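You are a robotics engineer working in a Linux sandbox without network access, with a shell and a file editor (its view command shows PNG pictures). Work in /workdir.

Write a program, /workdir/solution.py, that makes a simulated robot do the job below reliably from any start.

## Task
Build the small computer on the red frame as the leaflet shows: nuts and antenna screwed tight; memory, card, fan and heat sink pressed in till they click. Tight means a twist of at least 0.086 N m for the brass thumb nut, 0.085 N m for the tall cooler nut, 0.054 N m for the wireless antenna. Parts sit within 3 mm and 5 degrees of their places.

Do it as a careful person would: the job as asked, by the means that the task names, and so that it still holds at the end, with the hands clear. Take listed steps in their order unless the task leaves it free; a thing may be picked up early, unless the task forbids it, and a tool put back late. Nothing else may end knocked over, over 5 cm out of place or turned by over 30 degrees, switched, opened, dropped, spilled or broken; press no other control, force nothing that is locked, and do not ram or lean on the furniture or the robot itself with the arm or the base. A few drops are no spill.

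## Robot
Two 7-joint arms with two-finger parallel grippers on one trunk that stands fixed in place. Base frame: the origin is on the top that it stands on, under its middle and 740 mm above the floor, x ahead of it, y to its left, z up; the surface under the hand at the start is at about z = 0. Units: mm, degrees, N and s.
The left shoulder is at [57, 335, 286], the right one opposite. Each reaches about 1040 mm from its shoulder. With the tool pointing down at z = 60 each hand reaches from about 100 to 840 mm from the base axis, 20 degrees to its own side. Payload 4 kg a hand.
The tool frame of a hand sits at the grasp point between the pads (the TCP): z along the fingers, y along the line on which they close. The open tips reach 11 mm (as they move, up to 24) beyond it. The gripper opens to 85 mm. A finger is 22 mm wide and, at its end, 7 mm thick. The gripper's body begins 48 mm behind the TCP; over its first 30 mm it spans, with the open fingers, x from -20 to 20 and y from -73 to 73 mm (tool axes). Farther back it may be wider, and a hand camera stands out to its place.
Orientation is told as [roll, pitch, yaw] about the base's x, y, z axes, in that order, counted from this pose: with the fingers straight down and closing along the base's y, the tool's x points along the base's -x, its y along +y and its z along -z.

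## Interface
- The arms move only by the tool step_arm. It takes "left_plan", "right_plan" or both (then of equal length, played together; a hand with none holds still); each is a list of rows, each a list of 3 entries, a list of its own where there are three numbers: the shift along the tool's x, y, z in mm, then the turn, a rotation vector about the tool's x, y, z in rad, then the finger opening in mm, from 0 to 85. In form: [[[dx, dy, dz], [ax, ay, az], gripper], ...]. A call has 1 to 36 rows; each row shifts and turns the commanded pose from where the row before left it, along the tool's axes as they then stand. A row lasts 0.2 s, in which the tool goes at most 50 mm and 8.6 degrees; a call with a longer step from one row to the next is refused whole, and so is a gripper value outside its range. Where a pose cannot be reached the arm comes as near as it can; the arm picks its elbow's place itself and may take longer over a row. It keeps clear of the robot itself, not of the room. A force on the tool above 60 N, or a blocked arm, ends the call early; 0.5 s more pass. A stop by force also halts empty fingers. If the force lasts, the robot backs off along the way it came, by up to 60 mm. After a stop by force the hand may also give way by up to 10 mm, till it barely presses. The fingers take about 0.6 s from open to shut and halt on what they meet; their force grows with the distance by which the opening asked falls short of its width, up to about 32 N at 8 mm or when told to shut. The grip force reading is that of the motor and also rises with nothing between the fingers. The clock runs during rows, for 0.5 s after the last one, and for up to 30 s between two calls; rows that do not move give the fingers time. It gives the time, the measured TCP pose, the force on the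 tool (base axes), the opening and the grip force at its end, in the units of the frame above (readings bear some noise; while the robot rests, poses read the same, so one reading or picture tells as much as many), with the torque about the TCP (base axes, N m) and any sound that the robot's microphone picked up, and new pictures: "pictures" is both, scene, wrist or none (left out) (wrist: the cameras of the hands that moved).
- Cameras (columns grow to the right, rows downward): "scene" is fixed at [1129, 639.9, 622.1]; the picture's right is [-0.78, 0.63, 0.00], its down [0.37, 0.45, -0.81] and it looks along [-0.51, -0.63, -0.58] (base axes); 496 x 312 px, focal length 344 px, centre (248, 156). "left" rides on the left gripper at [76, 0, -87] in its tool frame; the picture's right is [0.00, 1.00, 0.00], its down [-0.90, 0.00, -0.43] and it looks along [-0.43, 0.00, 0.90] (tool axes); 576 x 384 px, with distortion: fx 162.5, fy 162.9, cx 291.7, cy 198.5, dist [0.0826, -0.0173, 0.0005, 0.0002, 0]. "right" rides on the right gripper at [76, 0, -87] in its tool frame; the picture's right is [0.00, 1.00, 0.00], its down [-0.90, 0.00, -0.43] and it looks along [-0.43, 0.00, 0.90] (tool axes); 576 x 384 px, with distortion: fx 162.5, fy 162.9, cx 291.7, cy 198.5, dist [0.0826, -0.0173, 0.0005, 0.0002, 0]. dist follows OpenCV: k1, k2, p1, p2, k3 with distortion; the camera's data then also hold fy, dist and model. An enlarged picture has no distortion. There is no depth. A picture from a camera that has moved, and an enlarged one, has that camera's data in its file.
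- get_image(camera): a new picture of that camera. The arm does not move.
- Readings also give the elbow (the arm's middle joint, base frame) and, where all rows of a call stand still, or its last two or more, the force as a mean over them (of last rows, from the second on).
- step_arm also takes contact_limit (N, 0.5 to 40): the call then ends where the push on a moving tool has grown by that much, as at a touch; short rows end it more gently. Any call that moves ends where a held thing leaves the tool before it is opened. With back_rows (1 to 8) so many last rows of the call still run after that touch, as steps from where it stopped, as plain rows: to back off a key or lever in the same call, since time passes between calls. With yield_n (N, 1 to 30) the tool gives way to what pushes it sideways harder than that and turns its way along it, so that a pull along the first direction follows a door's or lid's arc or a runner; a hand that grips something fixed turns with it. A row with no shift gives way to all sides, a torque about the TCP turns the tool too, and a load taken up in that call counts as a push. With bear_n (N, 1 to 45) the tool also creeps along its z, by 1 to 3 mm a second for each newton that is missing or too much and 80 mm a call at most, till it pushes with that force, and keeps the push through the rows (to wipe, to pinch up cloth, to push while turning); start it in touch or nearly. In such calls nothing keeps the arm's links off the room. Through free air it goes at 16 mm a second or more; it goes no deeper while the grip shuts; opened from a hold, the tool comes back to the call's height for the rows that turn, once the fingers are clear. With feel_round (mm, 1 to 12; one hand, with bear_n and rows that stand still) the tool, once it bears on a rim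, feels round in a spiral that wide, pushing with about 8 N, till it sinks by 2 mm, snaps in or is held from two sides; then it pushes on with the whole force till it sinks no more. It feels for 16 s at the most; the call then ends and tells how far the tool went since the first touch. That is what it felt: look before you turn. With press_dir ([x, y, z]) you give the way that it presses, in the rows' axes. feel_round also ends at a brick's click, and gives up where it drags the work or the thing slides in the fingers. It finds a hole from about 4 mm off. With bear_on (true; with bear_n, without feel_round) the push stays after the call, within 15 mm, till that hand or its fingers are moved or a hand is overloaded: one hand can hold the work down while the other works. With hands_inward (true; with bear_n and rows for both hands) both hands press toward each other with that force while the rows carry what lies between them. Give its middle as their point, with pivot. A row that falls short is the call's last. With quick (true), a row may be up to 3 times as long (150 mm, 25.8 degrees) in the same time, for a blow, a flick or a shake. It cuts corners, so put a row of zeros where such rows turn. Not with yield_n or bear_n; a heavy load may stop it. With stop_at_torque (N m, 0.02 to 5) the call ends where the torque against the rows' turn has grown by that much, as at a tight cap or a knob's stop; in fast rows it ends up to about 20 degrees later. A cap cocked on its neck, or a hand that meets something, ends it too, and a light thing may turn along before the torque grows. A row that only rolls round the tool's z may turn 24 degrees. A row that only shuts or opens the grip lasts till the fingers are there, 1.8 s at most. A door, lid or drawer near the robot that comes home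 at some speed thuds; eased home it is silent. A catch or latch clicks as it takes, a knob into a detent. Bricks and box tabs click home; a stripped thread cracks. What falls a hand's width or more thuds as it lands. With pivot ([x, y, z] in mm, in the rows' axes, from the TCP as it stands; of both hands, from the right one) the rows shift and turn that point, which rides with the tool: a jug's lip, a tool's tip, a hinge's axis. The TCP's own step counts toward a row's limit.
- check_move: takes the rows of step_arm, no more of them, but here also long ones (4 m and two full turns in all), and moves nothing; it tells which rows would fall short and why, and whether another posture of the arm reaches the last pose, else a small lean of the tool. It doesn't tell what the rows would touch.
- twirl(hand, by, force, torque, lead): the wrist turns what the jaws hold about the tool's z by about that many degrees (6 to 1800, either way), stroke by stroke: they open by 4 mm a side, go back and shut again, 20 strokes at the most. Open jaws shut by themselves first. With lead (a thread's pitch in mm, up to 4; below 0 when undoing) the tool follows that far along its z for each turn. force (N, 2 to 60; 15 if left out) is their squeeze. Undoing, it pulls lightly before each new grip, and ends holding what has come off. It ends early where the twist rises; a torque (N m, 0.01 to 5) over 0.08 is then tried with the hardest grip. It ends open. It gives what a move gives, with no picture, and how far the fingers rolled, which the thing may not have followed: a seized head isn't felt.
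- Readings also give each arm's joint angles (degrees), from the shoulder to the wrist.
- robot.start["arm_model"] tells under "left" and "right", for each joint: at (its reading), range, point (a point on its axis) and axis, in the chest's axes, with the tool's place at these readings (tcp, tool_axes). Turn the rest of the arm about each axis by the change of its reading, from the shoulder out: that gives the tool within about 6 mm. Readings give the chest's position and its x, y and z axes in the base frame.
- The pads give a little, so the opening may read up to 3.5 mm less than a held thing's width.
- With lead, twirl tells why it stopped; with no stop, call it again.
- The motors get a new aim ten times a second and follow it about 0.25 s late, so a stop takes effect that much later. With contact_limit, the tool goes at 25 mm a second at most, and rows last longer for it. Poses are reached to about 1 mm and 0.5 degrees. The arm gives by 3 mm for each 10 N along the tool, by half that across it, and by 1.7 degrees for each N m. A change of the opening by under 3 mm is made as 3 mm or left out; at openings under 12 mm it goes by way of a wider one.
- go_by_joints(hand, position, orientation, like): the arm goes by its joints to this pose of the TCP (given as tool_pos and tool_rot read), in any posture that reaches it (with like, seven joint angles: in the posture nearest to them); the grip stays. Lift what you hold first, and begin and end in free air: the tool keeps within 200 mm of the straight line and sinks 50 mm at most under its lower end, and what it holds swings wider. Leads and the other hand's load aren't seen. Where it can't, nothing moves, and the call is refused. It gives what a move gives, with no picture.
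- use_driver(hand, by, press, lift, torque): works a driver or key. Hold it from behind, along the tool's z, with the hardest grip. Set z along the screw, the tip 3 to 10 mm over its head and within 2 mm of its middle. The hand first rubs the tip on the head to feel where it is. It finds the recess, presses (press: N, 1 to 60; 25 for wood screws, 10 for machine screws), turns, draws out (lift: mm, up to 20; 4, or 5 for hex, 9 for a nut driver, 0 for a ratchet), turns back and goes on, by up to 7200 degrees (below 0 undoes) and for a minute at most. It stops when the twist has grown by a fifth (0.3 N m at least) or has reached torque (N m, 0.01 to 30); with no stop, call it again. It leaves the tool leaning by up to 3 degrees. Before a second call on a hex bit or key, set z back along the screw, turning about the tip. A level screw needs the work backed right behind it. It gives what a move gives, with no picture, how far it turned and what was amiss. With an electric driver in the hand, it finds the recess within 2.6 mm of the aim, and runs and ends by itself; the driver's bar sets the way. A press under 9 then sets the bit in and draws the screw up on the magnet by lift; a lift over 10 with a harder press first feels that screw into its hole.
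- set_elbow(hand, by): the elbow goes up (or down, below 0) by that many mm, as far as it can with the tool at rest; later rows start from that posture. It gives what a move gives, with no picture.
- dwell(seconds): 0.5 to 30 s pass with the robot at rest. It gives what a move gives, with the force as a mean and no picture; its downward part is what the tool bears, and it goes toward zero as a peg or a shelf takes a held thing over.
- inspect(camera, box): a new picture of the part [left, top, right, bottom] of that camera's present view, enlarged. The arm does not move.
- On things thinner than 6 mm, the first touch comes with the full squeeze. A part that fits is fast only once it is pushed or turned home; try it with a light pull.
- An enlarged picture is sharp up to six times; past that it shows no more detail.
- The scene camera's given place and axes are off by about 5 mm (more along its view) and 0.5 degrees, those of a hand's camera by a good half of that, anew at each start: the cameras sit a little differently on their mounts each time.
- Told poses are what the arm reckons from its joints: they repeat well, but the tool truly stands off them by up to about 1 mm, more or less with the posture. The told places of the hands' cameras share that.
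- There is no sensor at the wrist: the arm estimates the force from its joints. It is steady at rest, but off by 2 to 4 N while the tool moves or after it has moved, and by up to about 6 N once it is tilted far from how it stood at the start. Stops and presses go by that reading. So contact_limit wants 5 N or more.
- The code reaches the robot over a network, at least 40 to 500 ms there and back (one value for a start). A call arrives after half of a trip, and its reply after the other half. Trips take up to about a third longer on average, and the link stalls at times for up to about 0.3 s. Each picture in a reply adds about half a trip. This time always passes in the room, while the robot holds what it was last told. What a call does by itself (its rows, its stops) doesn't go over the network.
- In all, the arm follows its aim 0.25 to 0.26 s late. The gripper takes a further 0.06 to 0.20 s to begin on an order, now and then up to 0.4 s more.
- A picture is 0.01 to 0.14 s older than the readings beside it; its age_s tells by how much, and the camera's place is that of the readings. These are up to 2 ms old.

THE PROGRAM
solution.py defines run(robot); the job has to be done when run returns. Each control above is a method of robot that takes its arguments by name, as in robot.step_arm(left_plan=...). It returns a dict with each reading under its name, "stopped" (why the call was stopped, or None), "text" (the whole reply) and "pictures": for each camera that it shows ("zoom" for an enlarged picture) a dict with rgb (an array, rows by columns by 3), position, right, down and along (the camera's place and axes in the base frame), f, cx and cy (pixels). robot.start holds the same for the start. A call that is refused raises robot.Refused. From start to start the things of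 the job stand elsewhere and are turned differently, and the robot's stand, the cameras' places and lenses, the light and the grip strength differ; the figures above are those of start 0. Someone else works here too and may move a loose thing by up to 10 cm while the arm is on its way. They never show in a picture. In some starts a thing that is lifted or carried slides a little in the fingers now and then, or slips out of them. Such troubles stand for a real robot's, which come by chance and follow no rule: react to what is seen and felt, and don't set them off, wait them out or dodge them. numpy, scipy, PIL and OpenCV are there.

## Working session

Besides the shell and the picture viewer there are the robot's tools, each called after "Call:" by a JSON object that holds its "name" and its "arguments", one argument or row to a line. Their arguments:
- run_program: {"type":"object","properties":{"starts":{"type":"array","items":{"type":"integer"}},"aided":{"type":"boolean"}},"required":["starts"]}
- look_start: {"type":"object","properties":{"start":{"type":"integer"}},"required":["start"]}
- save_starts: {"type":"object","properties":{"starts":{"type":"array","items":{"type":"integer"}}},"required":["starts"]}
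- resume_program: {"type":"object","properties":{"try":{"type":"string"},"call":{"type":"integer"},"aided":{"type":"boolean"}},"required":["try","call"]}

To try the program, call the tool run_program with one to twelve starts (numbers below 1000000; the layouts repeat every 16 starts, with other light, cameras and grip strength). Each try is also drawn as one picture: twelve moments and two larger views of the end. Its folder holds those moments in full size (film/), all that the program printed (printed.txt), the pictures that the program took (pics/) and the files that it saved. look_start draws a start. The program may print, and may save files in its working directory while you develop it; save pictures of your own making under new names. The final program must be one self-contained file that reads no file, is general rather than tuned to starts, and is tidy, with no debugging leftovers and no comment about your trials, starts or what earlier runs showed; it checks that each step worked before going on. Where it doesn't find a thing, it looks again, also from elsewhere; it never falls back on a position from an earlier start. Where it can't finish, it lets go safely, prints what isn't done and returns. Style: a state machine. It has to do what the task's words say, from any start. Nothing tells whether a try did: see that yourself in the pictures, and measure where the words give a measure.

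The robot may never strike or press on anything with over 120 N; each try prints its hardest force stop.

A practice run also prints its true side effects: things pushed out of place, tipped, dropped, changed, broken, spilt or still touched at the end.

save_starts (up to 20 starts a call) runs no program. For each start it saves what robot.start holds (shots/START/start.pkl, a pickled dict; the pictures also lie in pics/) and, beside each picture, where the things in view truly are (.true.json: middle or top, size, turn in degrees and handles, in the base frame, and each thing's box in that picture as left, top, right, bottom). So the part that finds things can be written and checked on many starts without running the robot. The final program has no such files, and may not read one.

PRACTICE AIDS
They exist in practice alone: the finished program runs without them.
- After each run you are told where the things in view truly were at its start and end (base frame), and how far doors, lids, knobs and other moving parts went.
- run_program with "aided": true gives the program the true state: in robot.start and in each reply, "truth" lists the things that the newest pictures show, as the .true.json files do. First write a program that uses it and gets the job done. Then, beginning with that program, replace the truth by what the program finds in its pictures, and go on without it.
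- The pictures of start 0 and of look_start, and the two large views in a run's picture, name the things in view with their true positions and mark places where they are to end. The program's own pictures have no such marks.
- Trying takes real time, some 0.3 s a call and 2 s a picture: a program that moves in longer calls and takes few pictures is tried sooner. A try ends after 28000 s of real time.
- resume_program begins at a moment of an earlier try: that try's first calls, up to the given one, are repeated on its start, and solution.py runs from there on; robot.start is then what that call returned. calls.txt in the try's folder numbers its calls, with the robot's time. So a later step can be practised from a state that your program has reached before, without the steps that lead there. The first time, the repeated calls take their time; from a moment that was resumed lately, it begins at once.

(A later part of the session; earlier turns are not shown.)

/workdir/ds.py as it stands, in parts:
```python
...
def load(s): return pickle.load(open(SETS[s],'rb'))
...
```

Call:
{"name": "run_program", "arguments": {
  "starts": [112,113,114,115,116,117,118,120,122,123,124,125],
  "aided": false
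}}

```text
start 112: the program ran to its end; ended at 1590 s after 624 calls; force stops 0; side effects: pc ram0 on the floor; picture: runs/024_start112/film.png
truly, at the start (base frame, mm): small power supply middle [750.0, 300.0, 26.0], turned 90.0 degrees; mini motherboard middle [725.0, -295.0, 46.0], turned 90.0 degrees; processor chip middle [780.0, 370.0, 19.0], turned 90.0 degrees; copper cooler block middle [565.0, -380.0, 19.0], turned 90.0 degrees; storage drive middle [540.0, 200.0, 56.0], turned 90.0 degrees; storage drive middle [540.0, 305.0, 56.0], turned 90.0 degrees; brass thumb nut middle [476.0, 220.0, 8.0], turned 112.0 degrees; brass thumb nut middle [694.0, 355.0, 14.0], turned 140.0 degrees; tall cooler nut middle [535.0, 45.0, 25.0], turned 90.0 degrees; tall cooler nut middle [535.0, 105.0, 25.0], turned 90.0 degrees; memory module middle [735.0, 180.0, 25.0], turned 90.0 degrees; memory module middle [735.0, 225.0, 25.0], turned 90.0 degrees; cooler fan middle [522.0, -300.0, 14.0], turned 119.0 degrees; chipset heat sink middle [533.0, -203.0, 15.0], turned 71.0 degrees; slim graphics card middle [535.0, -75.0, 38.0], turned 90.0 degrees; wireless antenna middle [595.0, 375.0, 35.0], turned 90.0 degrees
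truly, at the end (base frame, mm): small power supply middle [750.0, 300.0, 26.0], turned 90.0 degrees; mini motherboard middle [684.0, -65.0, 44.0], turned 89.0 degrees; processor chip middle [658.0, -69.0, 32.0], turned 89.0 degrees; copper cooler block middle [659.0, -70.0, 48.0], turned 89.0 degrees; storage drive middle [540.0, 200.0, 56.0], turned 90.0 degrees; storage drive middle [540.0, 305.0, 56.0], turned 90.0 degrees; brass thumb nut middle [608.0, -139.0, 34.0], turned -26.0 degrees; brass thumb nut middle [759.0, 10.0, 34.0], turned 99.0 degrees; tall cooler nut middle [699.0, -70.0, 56.0], turned 113.0 degrees; tall cooler nut middle [619.0, -69.0, 57.0], turned -64.0 degrees; memory module middle [800.0, 623.0, -736.0], turned 56.0 degrees; memory module middle [671.0, -19.0, 46.0], turned 89.0 degrees; cooler fan middle [659.0, -70.0, 64.0], turned 179.0 degrees; chipset heat sink middle [719.0, -105.0, 35.0], turned 89.0 degrees; slim graphics card middle [535.0, -75.0, 38.0], turned 90.0 degrees; wireless antenna middle [595.0, 375.0, 35.0], turned 90.0 degrees
heat sink, line_up: it slipped out of the fingers
fan, pick: it is not where it was
fan, locate: it is gone from where it was
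memory module, line_up: it slipped out of the fingers
memory module, locate: it is gone from where it was
memory module, pick: there is no way to take hold of it
memory module, locate: it is gone from where it was
memory module, pick: there is no way to take hold of it
memory module, locate: it is gone from where it was
memory module, pick: there is no way to take hold of it
memory module, locate: it is gone from where it was
memory module, pick: there is no way to take hold of it
memory module, locate: it is gone from where it was
memory module, seat: it slipped out of the fingers
Not done: memory module, memory module, antenna, graphics card, drive, drive, power supply.

start 113: the program ran to its end; ended at 1657 s after 598 calls; force stops 0; side effects: none; picture: runs/024_start113/film.png
truly, at the start (base frame, mm): small power supply middle [629.0, 435.0, 26.0], turned -105.0 degrees; mini motherboard middle [675.0, -245.0, 46.0], turned 90.0 degrees; processor chip middle [730.0, 420.0, 19.0], turned 90.0 degrees; copper cooler block middle [515.0, -330.0, 19.0], turned 90.0 degrees; storage drive middle [490.0, 250.0, 56.0], turned 90.0 degrees; storage drive middle [490.0, 355.0, 56.0], turned 90.0 degrees; brass thumb nut middle [468.0, 423.0, 14.0], turned 142.0 degrees; brass thumb nut middle [404.0, 321.0, 8.0], turned 119.0 degrees; tall cooler nut middle [485.0, 95.0, 25.0], turned 90.0 degrees; tall cooler nut middle [485.0, 155.0, 25.0], turned 90.0 degrees; memory module middle [685.0, 230.0, 25.0], turned 90.0 degrees; memory module middle [685.0, 275.0, 25.0], turned 90.0 degrees; cooler fan middle [549.0, -207.0, 14.0], turned -70.0 degrees; chipset heat sink middle [426.0, 5.0, 9.0], turned -90.0 degrees; slim graphics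 card middle [485.0, -25.0, 38.0], turned 90.0 degrees; wireless antenna middle [545.0, 425.0, 35.0], turned 90.0 degrees
truly, at the end (base frame, mm): small power supply middle [593.0, 133.0, 34.0], turned -90.0 degrees; mini motherboard middle [635.0, -14.0, 44.0], turned 90.0 degrees; processor chip middle [610.0, -19.0, 32.0], turned 90.0 degrees; copper cooler block middle [610.0, -19.0, 48.0], turned 90.0 degrees; storage drive middle [717.0, 133.0, 64.0], turned 90.0 degrees; storage drive middle [677.0, 134.0, 64.0], turned 90.0 degrees; brass thumb nut middle [710.0, 60.0, 34.0], turned -137.0 degrees; brass thumb nut middle [561.0, -90.0, 34.0], turned 32.0 degrees; tall cooler nut middle [650.0, -19.0, 56.0], turned 175.0 degrees; tall cooler nut middle [570.0, -19.0, 57.0], turned 132.0 degrees; memory module middle [622.0, 32.0, 45.0], turned 90.0 degrees; memory module middle [622.0, 56.0, 45.0], turned 90.0 degrees; cooler fan middle [610.0, -19.0, 64.0], turned -90.0 degrees; chipset heat sink middle [671.0, -54.0, 35.0], turned 90.0 degrees; slim graphics card middle [702.0, -24.0, 58.0], turned 90.0 degrees; wireless antenna middle [605.0, -88.0, 85.0], turned -14.0 degrees
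The computer is built.

start 114: the program ran to its end; ended at 1633 s after 602 calls; force stops 0; side effects: none; picture: runs/024_start114/film.png
truly, at the start (base frame, mm): small power supply middle [700.0, 250.0, 26.0], turned 90.0 degrees; mini motherboard middle [675.0, -345.0, 46.0], turned 90.0 degrees; processor chip middle [730.0, 320.0, 19.0], turned 90.0 degrees; copper cooler block middle [515.0, -430.0, 19.0], turned 90.0 degrees; storage drive middle [490.0, 150.0, 56.0], turned 90.0 degrees; storage drive middle [490.0, 255.0, 56.0], turned 90.0 degrees; brass thumb nut middle [442.0, 258.0, 7.0], turned -94.0 degrees; tall cooler nut middle [485.0, -5.0, 25.0], turned 90.0 degrees; tall cooler nut middle [485.0, 55.0, 25.0], turned 90.0 degrees; memory module middle [685.0, 130.0, 25.0], turned 90.0 degrees; memory module middle [685.0, 175.0, 25.0], turned 90.0 degrees; cooler fan middle [449.0, -343.0, 12.0], turned -89.0 degrees; chipset heat sink middle [509.0, -118.0, 15.0], turned 172.0 degrees; slim graphics card middle [469.0, -209.0, 14.0], turned 3.0 degrees; wireless antenna middle [545.0, 325.0, 35.0], turned 90.0 degrees; computer leaflet middle [284.0, 11.0, 133.0], turned 92.0 degrees
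truly, at the end (base frame, mm): small power supply middle [594.0, 34.0, 34.0], turned 90.0 degrees; mini motherboard middle [634.0, -114.0, 44.0], turned 90.0 degrees; processor chip middle [609.0, -119.0, 32.0], turned 90.0 degrees; copper cooler block middle [610.0, -119.0, 48.0], turned 90.0 degrees; storage drive middle [717.0, 34.0, 64.0], turned 90.0 degrees; storage drive middle [677.0, 33.0, 64.0], turned 90.0 degrees; brass thumb nut middle [560.0, -189.0, 34.0], turned 99.0 degrees; tall cooler nut middle [649.0, -119.0, 56.0], turned 160.0 degrees; tall cooler nut middle [569.0, -119.0, 57.0], turned -45.0 degrees; memory module middle [621.0, -68.0, 45.0], turned 90.0 degrees; memory module middle [621.0, -44.0, 46.0], turned 90.0 degrees; cooler fan middle [610.0, -119.0, 64.0], turned -90.0 degrees; chipset heat sink middle [670.0, -154.0, 35.0], turned -90.0 degrees; slim graphics card middle [701.0, -124.0, 58.0], turned 90.0 degrees; wireless antenna middle [604.0, -188.0, 85.0], turned 109.0 degrees; black video plug middle [389.0, -550.0, 6.0], turned 0.0 degrees
processor, verify: it sits 0.7 mm aside, 0.4 mm high and 3 degrees off
The computer is built.

start 115: the program ran to its end; ended at 1790 s after 606 calls; force stops 0; side effects: none; picture: runs/024_start115/film.png
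truly, at the start (base frame, mm): small power supply middle [677.0, 392.0, 26.0], turned 19.0 degrees; mini motherboard middle [725.0, -295.0, 46.0], turned 90.0 degrees; processor chip middle [780.0, 370.0, 19.0], turned 90.0 degrees; copper cooler block middle [565.0, -380.0, 19.0], turned 90.0 degrees; storage drive middle [540.0, 200.0, 56.0], turned 90.0 degrees; storage drive middle [540.0, 305.0, 56.0], turned 90.0 degrees; brass thumb nut middle [816.0, 266.0, 14.0], turned -167.0 degrees; brass thumb nut middle [545.0, 403.0, 14.0], turned -20.0 degrees; tall cooler nut middle [535.0, 45.0, 25.0], turned 90.0 degrees; tall cooler nut middle [535.0, 105.0, 25.0], turned 90.0 degrees; memory module middle [735.0, 180.0, 25.0], turned 90.0 degrees; memory module middle [735.0, 225.0, 25.0], turned 90.0 degrees; cooler fan middle [602.0, -300.0, 14.0], turned -88.0 degrees; chipset heat sink middle [500.0, -315.0, 13.0], turned -5.0 degrees; slim graphics card middle [479.0, -219.0, 8.0], turned -89.0 degrees; wireless antenna middle [595.0, 375.0, 35.0], turned 90.0 degrees
truly, at the end (base frame, mm): small power supply middle [644.0, 83.0, 34.0], turned 90.0 degrees; mini motherboard middle [686.0, -66.0, 44.0], turned 90.0 degrees; processor chip middle [660.0, -70.0, 32.0], turned 90.0 degrees; copper cooler block middle [661.0, -71.0, 48.0], turned 90.0 degrees; storage drive middle [768.0, 83.0, 64.0], turned 90.0 degrees; storage drive middle [728.0, 82.0, 64.0], turned 90.0 degrees; brass thumb nut middle [610.0, -140.0, 34.0], turned -151.0 degrees; brass thumb nut middle [761.0, 10.0, 34.0], turned 24.0 degrees; tall cooler nut middle [701.0, -71.0, 56.0], turned -86.0 degrees; tall cooler nut middle [621.0, -71.0, 57.0], turned -149.0 degrees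; memory module middle [673.0, -20.0, 45.0], turned 90.0 degrees; memory module middle [673.0, 4.0, 45.0], turned 90.0 degrees; cooler fan middle [662.0, -71.0, 64.0], turned -89.0 degrees; chipset heat sink middle [721.0, -106.0, 35.0], turned 90.0 degrees; slim graphics card middle [752.0, -76.0, 58.0], turned 90.0 degrees; wireless antenna middle [655.0, -140.0, 85.0], turned -36.0 degrees
graphics card, pick: the fingers did not shut on it
The computer is built.

start 116: the program ran to its end; ended at 1537 s after 789 calls; force stops 0; side effects: none; picture: runs/024_start116/film.png
truly, at the start (base frame, mm): small power supply middle [650.0, 300.0, 26.0], turned 90.0 degrees; mini motherboard middle [625.0, -295.0, 46.0], turned 90.0 degrees; processor chip middle [680.0, 370.0, 19.0], turned 90.0 degrees; copper cooler block middle [465.0, -380.0, 19.0], turned 90.0 degrees; storage drive middle [440.0, 200.0, 56.0], turned 90.0 degrees; storage drive middle [440.0, 305.0, 56.0], turned 90.0 degrees; brass thumb nut middle [574.0, 320.0, 14.0], turned 84.0 degrees; brass thumb nut middle [715.0, 129.0, 14.0], turned 87.0 degrees; tall cooler nut middle [435.0, 45.0, 25.0], turned 90.0 degrees; tall cooler nut middle [435.0, 105.0, 25.0], turned 90.0 degrees; memory module middle [635.0, 180.0, 25.0], turned 90.0 degrees; memory module middle [635.0, 225.0, 25.0], turned 90.0 degrees; cooler fan middle [419.0, -279.0, 14.0], turned 58.0 degrees; chipset heat sink middle [578.0, -188.0, 15.0], turned 142.0 degrees; slim graphics card middle [357.0, -145.0, 8.0], turned -83.0 degrees; wireless antenna middle [495.0, 375.0, 35.0], turned 90.0 degrees
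truly, at the end (base frame, mm): small power supply middle [644.0, 272.0, 26.0], turned 87.0 degrees; mini motherboard middle [586.0, -64.0, 44.0], turned 90.0 degrees; processor chip middle [561.0, -68.0, 32.0], turned 90.0 degrees; copper cooler block middle [561.0, -68.0, 48.0], turned 90.0 degrees; storage drive middle [440.0, 201.0, 56.0], turned 90.0 degrees; storage drive middle [440.0, 306.0, 56.0], turned 90.0 degrees; brass thumb nut middle [660.0, 11.0, 34.0], turned 58.0 degrees; brass thumb nut middle [511.0, -139.0, 34.0], turned -6.0 degrees; tall cooler nut middle [601.0, -68.0, 56.0], turned -107.0 degrees; tall cooler nut middle [521.0, -69.0, 57.0], turned -15.0 degrees; memory module middle [573.0, -17.0, 45.0], turned 90.0 degrees; memory module middle [317.0, -334.0, 4.0], turned 86.0 degrees; cooler fan middle [561.0, -68.0, 64.0], turned 0.0 degrees; chipset heat sink middle [622.0, -103.0, 35.0], turned -90.0 degrees; slim graphics card middle [357.0, -145.0, 8.0], turned -83.0 degrees; wireless antenna middle [495.0, 376.0, 35.0], turned 90.0 degrees
memory module, carry: it cannot be put anywhere as it is held
memory module, pick: there is no way to take hold of it
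memory module, locate: the right arm did not arrive (out of reach)
memory module, locate: the right arm did not arrive (out of reach)
memory module, locate: the right arm did not arrive (out of reach)
memory module, locate: the right arm did not arrive (out of reach)
memory module, locate: the right arm did not arrive (out of reach)
memory module, locate: the right arm did not arrive (out of reach)
memory module, locate: the right arm did not arrive (out of reach)
memory module, locate: the right arm did not arrive (out of reach)
memory module, locate: the right arm did not arrive (out of reach)
Not done: memory module, antenna, graphics card, drive, drive, power supply.

start 117: the program ran to its end; ended at 1656 s after 592 calls; force stops 0; side effects: none; picture: runs/024_start117/film.png
truly, at the start (base frame, mm): small power supply middle [750.0, 300.0, 26.0], turned 90.0 degrees; mini motherboard middle [725.0, -295.0, 46.0], turned 90.0 degrees; processor chip middle [780.0, 370.0, 19.0], turned 90.0 degrees; copper cooler block middle [565.0, -380.0, 19.0], turned 90.0 degrees; storage drive middle [540.0, 200.0, 56.0], turned 90.0 degrees; storage drive middle [540.0, 305.0, 56.0], turned 90.0 degrees; brass thumb nut middle [677.0, 303.0, 14.0], turned -85.0 degrees; brass thumb nut middle [840.0, 300.0, 7.0], turned 91.0 degrees; tall cooler nut middle [535.0, 45.0, 25.0], turned 90.0 degrees; tall cooler nut middle [535.0, 105.0, 25.0], turned 90.0 degrees; memory module middle [735.0, 180.0, 25.0], turned 90.0 degrees; memory module middle [735.0, 225.0, 25.0], turned 90.0 degrees; cooler fan middle [501.0, -232.0, 13.0], turned 155.0 degrees; chipset heat sink middle [576.0, -297.0, 15.0], turned -61.0 degrees; slim graphics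 card middle [497.0, -118.0, 36.0], turned 63.0 degrees; wireless antenna middle [595.0, 375.0, 35.0], turned 90.0 degrees
truly, at the end (base frame, mm): small power supply middle [643.0, 84.0, 34.0], turned 90.0 degrees; mini motherboard middle [685.0, -65.0, 43.0], turned 90.0 degrees; processor chip middle [660.0, -69.0, 32.0], turned 90.0 degrees; copper cooler block middle [661.0, -70.0, 48.0], turned 90.0 degrees; storage drive middle [767.0, 84.0, 64.0], turned 90.0 degrees; storage drive middle [727.0, 83.0, 64.0], turned 90.0 degrees; brass thumb nut middle [610.0, -140.0, 34.0], turned -145.0 degrees; tall cooler nut middle [700.0, -70.0, 56.0], turned -67.0 degrees; tall cooler nut middle [620.0, -69.0, 57.0], turned -157.0 degrees; memory module middle [673.0, -19.0, 45.0], turned 90.0 degrees; memory module middle [673.0, 5.0, 45.0], turned 90.0 degrees; cooler fan middle [661.0, -70.0, 64.0], turned -179.0 degrees; chipset heat sink middle [721.0, -105.0, 35.0], turned 90.0 degrees; slim graphics card middle [752.0, -75.0, 58.0], turned 90.0 degrees; wireless antenna middle [655.0, -139.0, 85.0], turned 110.0 degrees; black video plug middle [401.0, -500.0, 6.0], turned 0.0 degrees
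The computer is built.

start 118: the program ran to its end; ended at 1688 s after 637 calls; force stops 0; side effects: none; picture: runs/024_start118/film.png
truly, at the start (base frame, mm): small power supply middle [700.0, 250.0, 26.0], turned 90.0 degrees; mini motherboard middle [675.0, -345.0, 46.0], turned 90.0 degrees; processor chip middle [730.0, 320.0, 19.0], turned 90.0 degrees; copper cooler block middle [515.0, -430.0, 19.0], turned 90.0 degrees; storage drive middle [490.0, 150.0, 56.0], turned 90.0 degrees; storage drive middle [490.0, 255.0, 56.0], turned 90.0 degrees; brass thumb nut middle [442.0, 239.0, 7.0], turned 80.0 degrees; brass thumb nut middle [566.0, 370.0, 7.0], turned 177.0 degrees; tall cooler nut middle [485.0, -5.0, 25.0], turned 90.0 degrees; tall cooler nut middle [485.0, 55.0, 25.0], turned 90.0 degrees; memory module middle [685.0, 130.0, 25.0], turned 90.0 degrees; memory module middle [685.0, 175.0, 25.0], turned 90.0 degrees; cooler fan middle [400.0, -378.0, 8.0], turned -79.0 degrees; chipset heat sink middle [419.0, -160.0, 9.0], turned -177.0 degrees; slim graphics card middle [462.0, -260.0, 14.0], turned 83.0 degrees; wireless antenna middle [545.0, 325.0, 35.0], turned 90.0 degrees
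truly, at the end (base frame, mm): small power supply middle [594.0, 32.0, 34.0], turned 90.0 degrees; mini motherboard middle [635.0, -116.0, 44.0], turned 90.0 degrees; processor chip middle [609.0, -121.0, 32.0], turned 90.0 degrees; copper cooler block middle [611.0, -121.0, 48.0], turned 89.0 degrees; storage drive middle [718.0, 32.0, 64.0], turned 90.0 degrees; storage drive middle [678.0, 32.0, 64.0], turned 90.0 degrees; brass thumb nut middle [559.0, -190.0, 34.0], turned -147.0 degrees; brass thumb nut middle [710.0, -41.0, 34.0], turned -44.0 degrees; tall cooler nut middle [650.0, -121.0, 56.0], turned 112.0 degrees; tall cooler nut middle [570.0, -121.0, 57.0], turned 74.0 degrees; memory module middle [622.0, -70.0, 45.0], turned 90.0 degrees; memory module middle [622.0, -46.0, 45.0], turned 90.0 degrees; cooler fan middle [611.0, -121.0, 64.0], turned -90.0 degrees; chipset heat sink middle [671.0, -156.0, 35.0], turned -90.0 degrees; slim graphics card middle [702.0, -126.0, 58.0], turned 90.0 degrees; wireless antenna middle [605.0, -190.0, 85.0], turned 120.0 degrees
graphics card, pick: the fingers did not shut on it
graphics card, pass_on: it slipped out of the fingers
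graphics card, locate: it is gone from where it was
graphics card, pick: the fingers did not shut on it
graphics card, pick: the fingers did not shut on it
The computer is built.

start 120: the program ran to its end; ended at 1668 s after 620 calls; force stops 0; side effects: none; picture: runs/024_start120/film.png
truly, at the start (base frame, mm): small power supply middle [676.0, 329.0, 26.0], turned 157.0 degrees; mini motherboard middle [725.0, -295.0, 46.0], turned 90.0 degrees; processor chip middle [780.0, 370.0, 19.0], turned 90.0 degrees; copper cooler block middle [565.0, -380.0, 19.0], turned 90.0 degrees; storage drive middle [540.0, 200.0, 56.0], turned 90.0 degrees; storage drive middle [540.0, 305.0, 56.0], turned 90.0 degrees; brass thumb nut middle [630.0, 425.0, 7.0], turned 179.0 degrees; brass thumb nut middle [513.0, 316.0, 14.0], turned -72.0 degrees; tall cooler nut middle [535.0, 45.0, 25.0], turned 90.0 degrees; tall cooler nut middle [535.0, 105.0, 25.0], turned 90.0 degrees; memory module middle [735.0, 180.0, 25.0], turned 90.0 degrees; memory module middle [735.0, 225.0, 25.0], turned 90.0 degrees; cooler fan middle [541.0, -261.0, 14.0], turned -13.0 degrees; chipset heat sink middle [469.0, -242.0, 9.0], turned -45.0 degrees; slim graphics card middle [535.0, -75.0, 38.0], turned 90.0 degrees; wireless antenna middle [595.0, 375.0, 35.0], turned 90.0 degrees
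truly, at the end (base frame, mm): small power supply middle [644.0, 83.0, 34.0], turned 90.0 degrees; mini motherboard middle [686.0, -64.0, 44.0], turned 90.0 degrees; processor chip middle [661.0, -69.0, 32.0], turned 90.0 degrees; copper cooler block middle [662.0, -70.0, 48.0], turned 90.0 degrees; storage drive middle [768.0, 82.0, 64.0], turned 90.0 degrees; storage drive middle [728.0, 82.0, 64.0], turned 90.0 degrees; brass thumb nut middle [610.0, -140.0, 34.0], turned -105.0 degrees; tall cooler nut middle [701.0, -69.0, 56.0], turned -113.0 degrees; tall cooler nut middle [621.0, -69.0, 57.0], turned 33.0 degrees; memory module middle [673.0, -18.0, 45.0], turned 90.0 degrees; memory module middle [673.0, 5.0, 45.0], turned 90.0 degrees; cooler fan middle [662.0, -70.0, 64.0], turned -89.0 degrees; chipset heat sink middle [722.0, -104.0, 35.0], turned 90.0 degrees; slim graphics card middle [753.0, -74.0, 58.0], turned 90.0 degrees; wireless antenna middle [656.0, -138.0, 85.0], turned -32.0 degrees; black video plug middle [401.0, -500.0, 6.0], turned 0.0 degrees
motherboard, line_up: it slipped out of the fingers
fan, pick: it is not where it was
fan, locate: it is gone from where it was
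The computer is built.

start 122: the program ran to its end; ended at 1581 s after 572 calls; force stops 0; side effects: none; picture: runs/024_start122/film.png
truly, at the start (base frame, mm): small power supply middle [684.0, 229.0, 26.0], turned -79.0 degrees; mini motherboard middle [625.0, -345.0, 46.0], turned 90.0 degrees; processor chip middle [680.0, 320.0, 19.0], turned 90.0 degrees; copper cooler block middle [465.0, -430.0, 19.0], turned 90.0 degrees; storage drive middle [440.0, 150.0, 56.0], turned 90.0 degrees; storage drive middle [440.0, 255.0, 56.0], turned 90.0 degrees; brass thumb nut middle [372.0, 135.0, 8.0], turned -124.0 degrees; brass thumb nut middle [724.0, 63.0, 14.0], turned 130.0 degrees; tall cooler nut middle [435.0, -5.0, 25.0], turned 90.0 degrees; tall cooler nut middle [435.0, 55.0, 25.0], turned 90.0 degrees; memory module middle [635.0, 130.0, 25.0], turned 90.0 degrees; memory module middle [635.0, 175.0, 25.0], turned 90.0 degrees; cooler fan middle [435.0, -275.0, 14.0], turned -77.0 degrees; chipset heat sink middle [366.0, -339.0, 9.0], turned 17.0 degrees; slim graphics card middle [435.0, -125.0, 38.0], turned 90.0 degrees; wireless antenna middle [495.0, 325.0, 35.0], turned 90.0 degrees
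truly, at the end (base frame, mm): small power supply middle [544.0, 33.0, 34.0], turned -90.0 degrees; mini motherboard middle [586.0, -115.0, 44.0], turned 90.0 degrees; processor chip middle [560.0, -120.0, 32.0], turned 90.0 degrees; copper cooler block middle [562.0, -121.0, 48.0], turned 91.0 degrees; storage drive middle [668.0, 33.0, 64.0], turned 90.0 degrees; storage drive middle [628.0, 33.0, 64.0], turned 90.0 degrees; brass thumb nut middle [661.0, -40.0, 34.0], turned -163.0 degrees; brass thumb nut middle [511.0, -190.0, 34.0], turned -84.0 degrees; tall cooler nut middle [601.0, -120.0, 56.0], turned -146.0 degrees; tall cooler nut middle [521.0, -121.0, 57.0], turned 72.0 degrees; memory module middle [572.0, -69.0, 45.0], turned 90.0 degrees; memory module middle [572.0, -45.0, 45.0], turned 90.0 degrees; cooler fan middle [562.0, -121.0, 64.0], turned 1.0 degrees; chipset heat sink middle [622.0, -155.0, 35.0], turned 90.0 degrees; slim graphics card middle [652.0, -125.0, 58.0], turned 90.0 degrees; wireless antenna middle [556.0, -189.0, 85.0], turned 149.0 degrees
The computer is built.

start 123: the program ran to its end; ended at 1912 s after 579 calls; force stops 0; side effects: none; picture: runs/024_start123/film.png
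truly, at the start (base frame, mm): small power supply middle [750.0, 300.0, 26.0], turned 90.0 degrees; mini motherboard middle [725.0, -295.0, 46.0], turned 90.0 degrees; processor chip middle [780.0, 370.0, 19.0], turned 90.0 degrees; copper cooler block middle [565.0, -380.0, 19.0], turned 90.0 degrees; storage drive middle [540.0, 200.0, 56.0], turned 90.0 degrees; storage drive middle [540.0, 305.0, 56.0], turned 90.0 degrees; brass thumb nut middle [482.0, 415.0, 8.0], turned 113.0 degrees; brass thumb nut middle [547.0, 388.0, 14.0], turned 140.0 degrees; tall cooler nut middle [535.0, 45.0, 25.0], turned 90.0 degrees; tall cooler nut middle [535.0, 105.0, 25.0], turned 90.0 degrees; memory module middle [735.0, 180.0, 25.0], turned 90.0 degrees; memory module middle [735.0, 225.0, 25.0], turned 90.0 degrees; cooler fan middle [497.0, -279.0, 12.0], turned -33.0 degrees; chipset heat sink middle [615.0, -321.0, 15.0], turned -13.0 degrees; slim graphics card middle [468.0, -140.0, 16.0], turned -103.0 degrees; wireless antenna middle [595.0, 375.0, 35.0], turned 90.0 degrees
truly, at the end (base frame, mm): small power supply middle [643.0, 84.0, 34.0], turned 90.0 degrees; mini motherboard middle [686.0, -65.0, 44.0], turned 90.0 degrees; processor chip middle [660.0, -70.0, 32.0], turned 90.0 degrees; copper cooler block middle [662.0, -70.0, 48.0], turned 89.0 degrees; storage drive middle [768.0, 82.0, 64.0], turned 89.0 degrees; storage drive middle [728.0, 83.0, 64.0], turned 90.0 degrees; brass thumb nut middle [761.0, 10.0, 34.0], turned 147.0 degrees; brass thumb nut middle [610.0, -139.0, 34.0], turned 82.0 degrees; tall cooler nut middle [701.0, -70.0, 56.0], turned 113.0 degrees; tall cooler nut middle [621.0, -70.0, 57.0], turned -154.0 degrees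; memory module middle [673.0, -19.0, 45.0], turned 89.0 degrees; memory module middle [673.0, 5.0, 45.0], turned 90.0 degrees; cooler fan middle [662.0, -70.0, 64.0], turned 0.0 degrees; chipset heat sink middle [722.0, -105.0, 35.0], turned 90.0 degrees; slim graphics card middle [753.0, -76.0, 58.0], turned 90.0 degrees; wireless antenna middle [655.0, -139.0, 85.0], turned -37.0 degrees
The computer is built.

start 124: the program ran to its end; ended at 1583 s after 590 calls; force stops 0; side effects: none; picture: runs/024_start124/film.png
truly, at the start (base frame, mm): small power supply middle [600.0, 350.0, 26.0], turned 90.0 degrees; mini motherboard middle [575.0, -245.0, 46.0], turned 90.0 degrees; processor chip middle [630.0, 420.0, 19.0], turned 90.0 degrees; copper cooler block middle [415.0, -330.0, 19.0], turned 90.0 degrees; storage drive middle [390.0, 250.0, 56.0], turned 90.0 degrees; storage drive middle [390.0, 355.0, 56.0], turned 90.0 degrees; brass thumb nut middle [448.0, 479.0, 8.0], turned -174.0 degrees; brass thumb nut middle [375.0, 426.0, 14.0], turned 112.0 degrees; tall cooler nut middle [385.0, 95.0, 25.0], turned 90.0 degrees; tall cooler nut middle [385.0, 155.0, 25.0], turned 90.0 degrees; memory module middle [585.0, 230.0, 25.0], turned 90.0 degrees; memory module middle [585.0, 275.0, 25.0], turned 90.0 degrees; cooler fan middle [448.0, -258.0, 14.0], turned -108.0 degrees; chipset heat sink middle [303.0, -271.0, 9.0], turned -83.0 degrees; slim graphics card middle [342.0, -114.0, 13.0], turned -81.0 degrees; wireless antenna middle [445.0, 425.0, 35.0], turned 90.0 degrees
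truly, at the end (base frame, mm): small power supply middle [494.0, 132.0, 34.0], turned 90.0 degrees; mini motherboard middle [536.0, -16.0, 43.0], turned 90.0 degrees; processor chip middle [511.0, -20.0, 32.0], turned 90.0 degrees; copper cooler block middle [512.0, -22.0, 48.0], turned 90.0 degrees; storage drive middle [618.0, 132.0, 64.0], turned 90.0 degrees; storage drive middle [578.0, 132.0, 64.0], turned -90.0 degrees; brass thumb nut middle [611.0, 59.0, 34.0], turned -15.0 degrees; brass thumb nut middle [460.0, -90.0, 34.0], turned -7.0 degrees; tall cooler nut middle [551.0, -21.0, 56.0], turned 113.0 degrees; tall cooler nut middle [471.0, -21.0, 57.0], turned 76.0 degrees; memory module middle [523.0, 30.0, 45.0], turned 90.0 degrees; memory module middle [523.0, 54.0, 45.0], turned 90.0 degrees; cooler fan middle [512.0, -22.0, 64.0], turned -89.0 degrees; chipset heat sink middle [572.0, -56.0, 35.0], turned -90.0 degrees; slim graphics card middle [603.0, -26.0, 58.0], turned 90.0 degrees; wireless antenna middle [506.0, -90.0, 85.0], turned 61.0 degrees
graphics card, pick: it slipped out of the fingers
The computer is built.

start 125: the program ran to its end; ended at 2299 s after 771 calls; force stops 0; side effects: none; picture: runs/024_start125/film.png
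truly, at the start (base frame, mm): small power supply middle [750.0, 300.0, 26.0], turned 90.0 degrees; mini motherboard middle [725.0, -295.0, 46.0], turned 90.0 degrees; processor chip middle [780.0, 370.0, 19.0], turned 90.0 degrees; copper cooler block middle [565.0, -380.0, 19.0], turned 90.0 degrees; storage drive middle [540.0, 200.0, 56.0], turned 90.0 degrees; storage drive middle [540.0, 305.0, 56.0], turned 90.0 degrees; brass thumb nut middle [488.0, 316.0, 7.0], turned -95.0 degrees; brass thumb nut middle [627.0, 424.0, 7.0], turned 177.0 degrees; tall cooler nut middle [535.0, 45.0, 25.0], turned 90.0 degrees; tall cooler nut middle [535.0, 105.0, 25.0], turned 90.0 degrees; memory module middle [735.0, 180.0, 25.0], turned 90.0 degrees; memory module middle [735.0, 225.0, 25.0], turned 90.0 degrees; cooler fan middle [597.0, -282.0, 14.0], turned -103.0 degrees; chipset heat sink middle [513.0, -174.0, 15.0], turned 167.0 degrees; slim graphics card middle [535.0, -75.0, 38.0], turned 90.0 degrees; wireless antenna middle [595.0, 375.0, 35.0], turned 90.0 degrees
truly, at the end (base frame, mm): small power supply middle [643.0, 83.0, 34.0], turned 90.0 degrees; mini motherboard middle [686.0, -66.0, 43.0], turned 90.0 degrees; processor chip middle [660.0, -70.0, 32.0], turned 90.0 degrees; copper cooler block middle [662.0, -71.0, 48.0], turned 89.0 degrees; storage drive middle [768.0, 83.0, 64.0], turned 90.0 degrees; storage drive middle [728.0, 82.0, 64.0], turned 89.0 degrees; brass thumb nut middle [610.0, -140.0, 34.0], turned -117.0 degrees; brass thumb nut middle [760.0, 10.0, 34.0], turned 37.0 degrees; tall cooler nut middle [701.0, -71.0, 56.0], turned -109.0 degrees; tall cooler nut middle [621.0, -71.0, 57.0], turned -45.0 degrees; memory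 module middle [673.0, -20.0, 45.0], turned 90.0 degrees; memory module middle [673.0, 4.0, 45.0], turned 90.0 degrees; cooler fan middle [662.0, -71.0, 64.0], turned -90.0 degrees; chipset heat sink middle [722.0, -106.0, 35.0], turned 90.0 degrees; slim graphics card middle [753.0, -76.0, 58.0], turned 90.0 degrees; wireless antenna middle [656.0, -140.0, 85.0], turned -149.0 degrees
antenna, line_up: it slipped out of the fingers
antenna, locate: it is gone from where it was
antenna, put_down: it slipped out of the fingers
graphics card, line_up: it slipped out of the fingers
graphics card, locate: it is gone from where it was
graphics card, pick: there is no way to take hold of it
graphics card, pick: there is no way to take hold of it
graphics card, carry: it cannot be put anywhere as it is held
graphics card, recover: it slipped out of the fingers
graphics card, locate: it is gone from where it was
graphics card, pick: the fingers did not shut on it
graphics card, pick: the fingers did not shut on it
The computer is built.
```

```bash
cd /workdir; ls runs/024_start112 | head; tail -n 130 runs/024_start116/calls.txt | head -3; python3 - <<'E'
import glob,json,os,numpy as np
for run in ('024_start112','024_start116'):
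    fs=sorted(glob.glob(f'/workdir/runs/{run}/pics/*_zoom.json'),key=lambda f:int(os.path.basename(f).split('_')[0]))
    print(run,len(fs))
    print(' '.join('%d:%s(%d,%d,%d)'%(i,os.path.basename(f).split('_')[0],*json.load(open(f))['position']) for i,f in list(enumerate(fs))[-(75 if '112' in run else 40):]))
E
```

```text
calls.txt
film
film.png
pics
printed.txt
solution.py
660 1428.6 s step_arm
661 1433.6 s step_arm
662 1433.6 s inspect
024_start112 234
159:528(729,125,276) 160:530(657,79,276) 161:532(728,78,226) 162:534(798,126,225) 163:536(796,145,219) 164:538(727,96,219) 165:544(657,80,215) 166:546(729,126,214) 167:549(728,125,274) 168:551(657,79,274) 169:553(765,80,230) 170:555(836,129,238) 171:557(807,115,276) 172:559(733,69,273) 173:561(727,99,227) 174:563(797,148,227) 175:565(795,143,211) 176:567(726,93,211) 177:574(926,154,235) 178:576(864,101,205) 179:578(861,101,264) 180:580(921,156,296) 181:582(907,109,251) 182:584(841,57,222) 183:587(855,159,223) 184:589(916,217,249) 185:591(896,56,252) 186:593(828,9,222) 187:595(448,30,307) 188:596(448,30,307) 189:597(448,30,307) 190:599(579,131,306) 191:600(579,131,306) 192:601(579,131,306) 193:603(448,230,306) 194:604(448,230,307) 195:605(448,230,307) 196:607(580,330,306) 197:608(580,330,306) 198:609(580,330,306) 199:611(448,430,306) 200:612(448,430,306) 201:613(448,430,306) 202:616(451,-61,306) 203:617(451,-62,306) 204:618(451,-62,306) 205:620(580,-162,306) 206:621(580,-162,306) 207:622(580,-162,306) 208:624(449,-263,307) 209:625(450,-262,306) 210:626(450,-262,306) 211:628(580,-362,306) 212:629(580,-362,306) 213:630(580,-362,306) 214:632(449,-462,306) 215:633(449,-462,306) 216:634(449,-462,306) 217:637(916,251,247) 218:639(857,190,224) 219:641(799,246,271) 220:643(858,310,279) 221:645(862,474,237) 222:647(817,400,228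) 223:650(867,312,226) 224:652(916,378,247) 225:654(903,170,247) 226:656(838,114,223) 227:658(735,158,226) 228:660(799,213,226) 229:662(801,225,170) 230:665(802,224,147) 231:669(737,-19,204) 232:672(736,-19,215) 233:674(736,-18,190)
024_start116 373
333:785(531,-159,305) 334:787(401,-259,306) 335:788(401,-259,306) 336:789(401,-259,306) 337:791(531,-360,305) 338:792(530,-360,305) 339:793(530,-360,305) 340:795(400,-459,306) 341:796(400,-459,306) 342:797(400,-459,306) 343:801(580,68,307) 344:802(580,68,307) 345:803(580,68,307) 346:805(450,168,308) 347:806(450,168,308) 348:807(450,168,308) 349:809(580,269,307) 350:810(580,269,307) 351:811(580,269,307) 352:813(449,368,307) 353:814(449,367,307) 354:815(449,367,306) 355:817(580,469,307) 356:818(580,469,307) 357:819(580,469,307) 358:823(581,-97,306) 359:824(581,-96,305) 360:825(581,-96,305) 361:827(451,-196,306) 362:828(451,-196,306) 363:829(451,-196,306) 364:831(581,-296,306) 365:832(581,-296,306) 366:833(581,-296,306) 367:835(451,-396,306) 368:836(451,-396,306) 369:837(451,-396,306) 370:839(581,-497,306) 371:840(581,-497,306) 372:841(581,-497,306)
```

View /workdir/runs/024_start112/film.png

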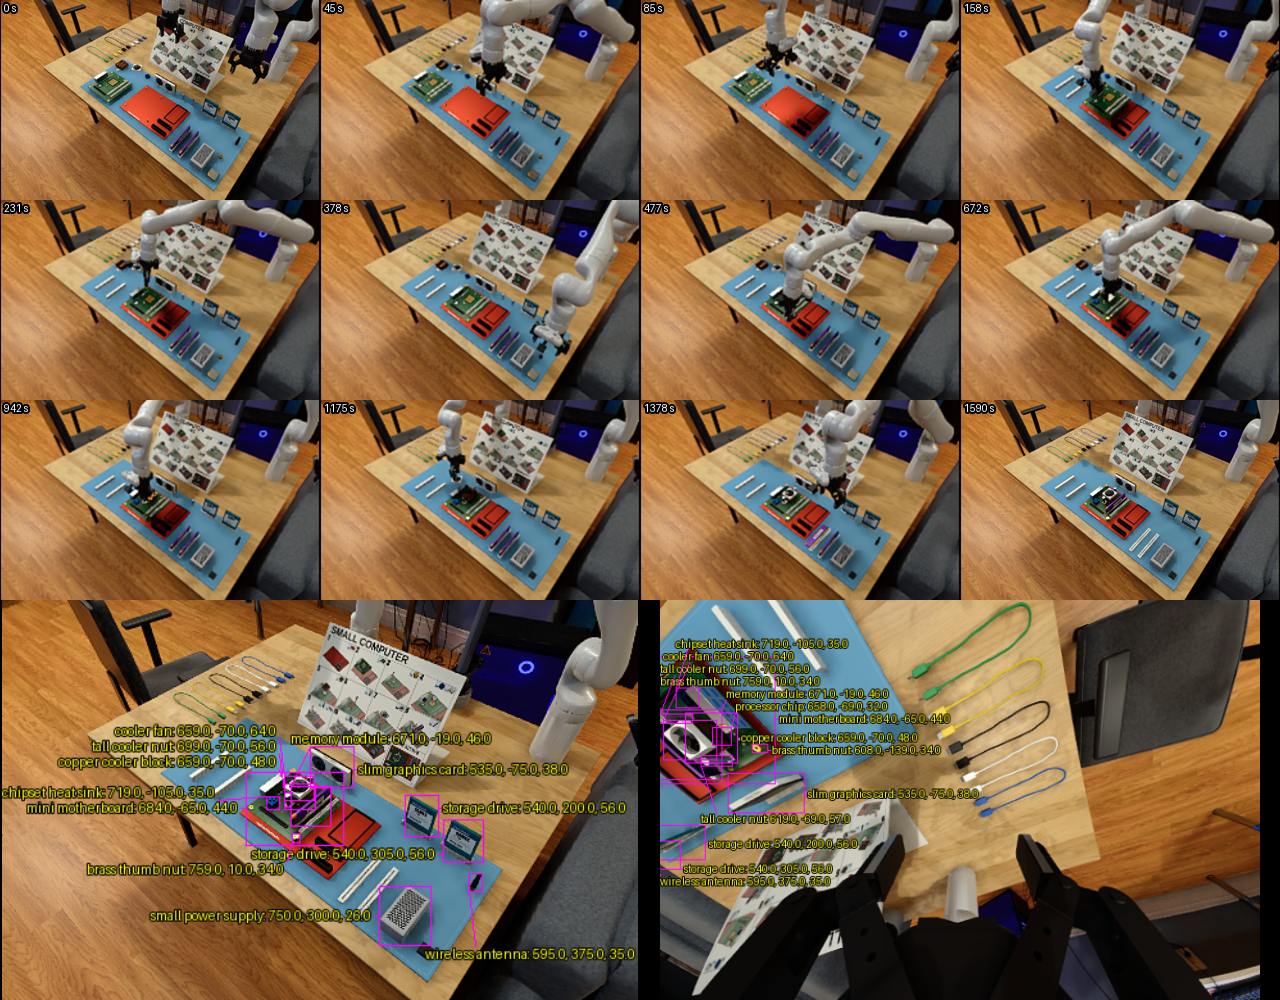

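```bash
cd /workdir && ls && cmp solution.py clean_024.py && wc -l src/* && ls -d runs/* 2>/dev/null | tail -30
```

```text
__pycache__
ba.py
bn.py
build.sh
cal4.pkl
calres.pkl
calres2.pkl
clean_024.py
dev.py
dev_head.py
dq.py
dr.py
ds.py
ds2.py
dv.py
e1.py
e2.py
e3.py
ed.py
h1.py
h2.py
lg.py
lib0.py
m1.pkl
m1.py
m2.pkl
m2.py
m3.pkl
m3.py
m4.py
m5.py
m6.py
m7.py
m8.py
meas.py
mock.py
mont.py
pics
runs
sets.py
shots
solution.py
src
src_017
src_018
src_020
src_022
src_023
src_024
src_old
start0
subsets.txt
t1.py
t10.py
t11.py
t12.py
t13.py
t14.py
t15.py
t16.py
t17.py
t18.py
t19.py
t2.py
t20.py
t21.py
t22.py
t23.py
t24.py
t25.py
t26.py
t27.py
t28.py
t29.py
t3.py
t30.py
t31.py
t32.py
t33.py
t34.py
t35.py
t36.py
t37.py
t38.py
t39.py
t4.py
t40.py
t41.py
t42.py
t43.py
t44.py
t45.py
t46.py
t47.py
t48.py
t49.py
t5.py
t50.py
t51.py
t52.py
t6.py
t60.py
t61.py
t62.py
t63.py
t64.py
t65.py
t66.py
t67.py
t68.py
t69.py
t7.py
t70.py
t71.py
t72.py
t73.py
t74.py
t75.py
t76.py
t77.py
t78.py
t8.py
t80.py
t81.py
t82.py
t83.py
t84.py
t85.py
t86.py
t87.py
t88.py
t89.py
t9.py
t_close.py
t_collect.py
v
x1.py
x2.py
x3.py
x4.py
x5.py
x60.py
x61.py
y1.py
y2.py
   299 src/a_geom.py
   295 src/b_shapes.py
   186 src/c_view.py
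   277 src/d_tint.py
   163 src/d_trace.py
   277 src/e_arm.py
   198 src/f_kinds.py
   355 src/g_plan.py
    98 src/h_find.py
   348 src/i_scout.py
   402 src/j_build.py
  2898 total
runs/022_start88
runs/022_start89
runs/022_start91
runs/022_start93
runs/022_start94
runs/022_start95
runs/023_start100
runs/023_start101
runs/023_start102
runs/023_start103
runs/023_start104
runs/023_start105
runs/023_start106
runs/023_start108
runs/023_start96
runs/023_start97
runs/023_start98
runs/023_start99
runs/024_start112
runs/024_start113
runs/024_start114
runs/024_start115
runs/024_start116
runs/024_start117
runs/024_start118
runs/024_start120
runs/024_start122
runs/024_start123
runs/024_start124
runs/024_start125
```

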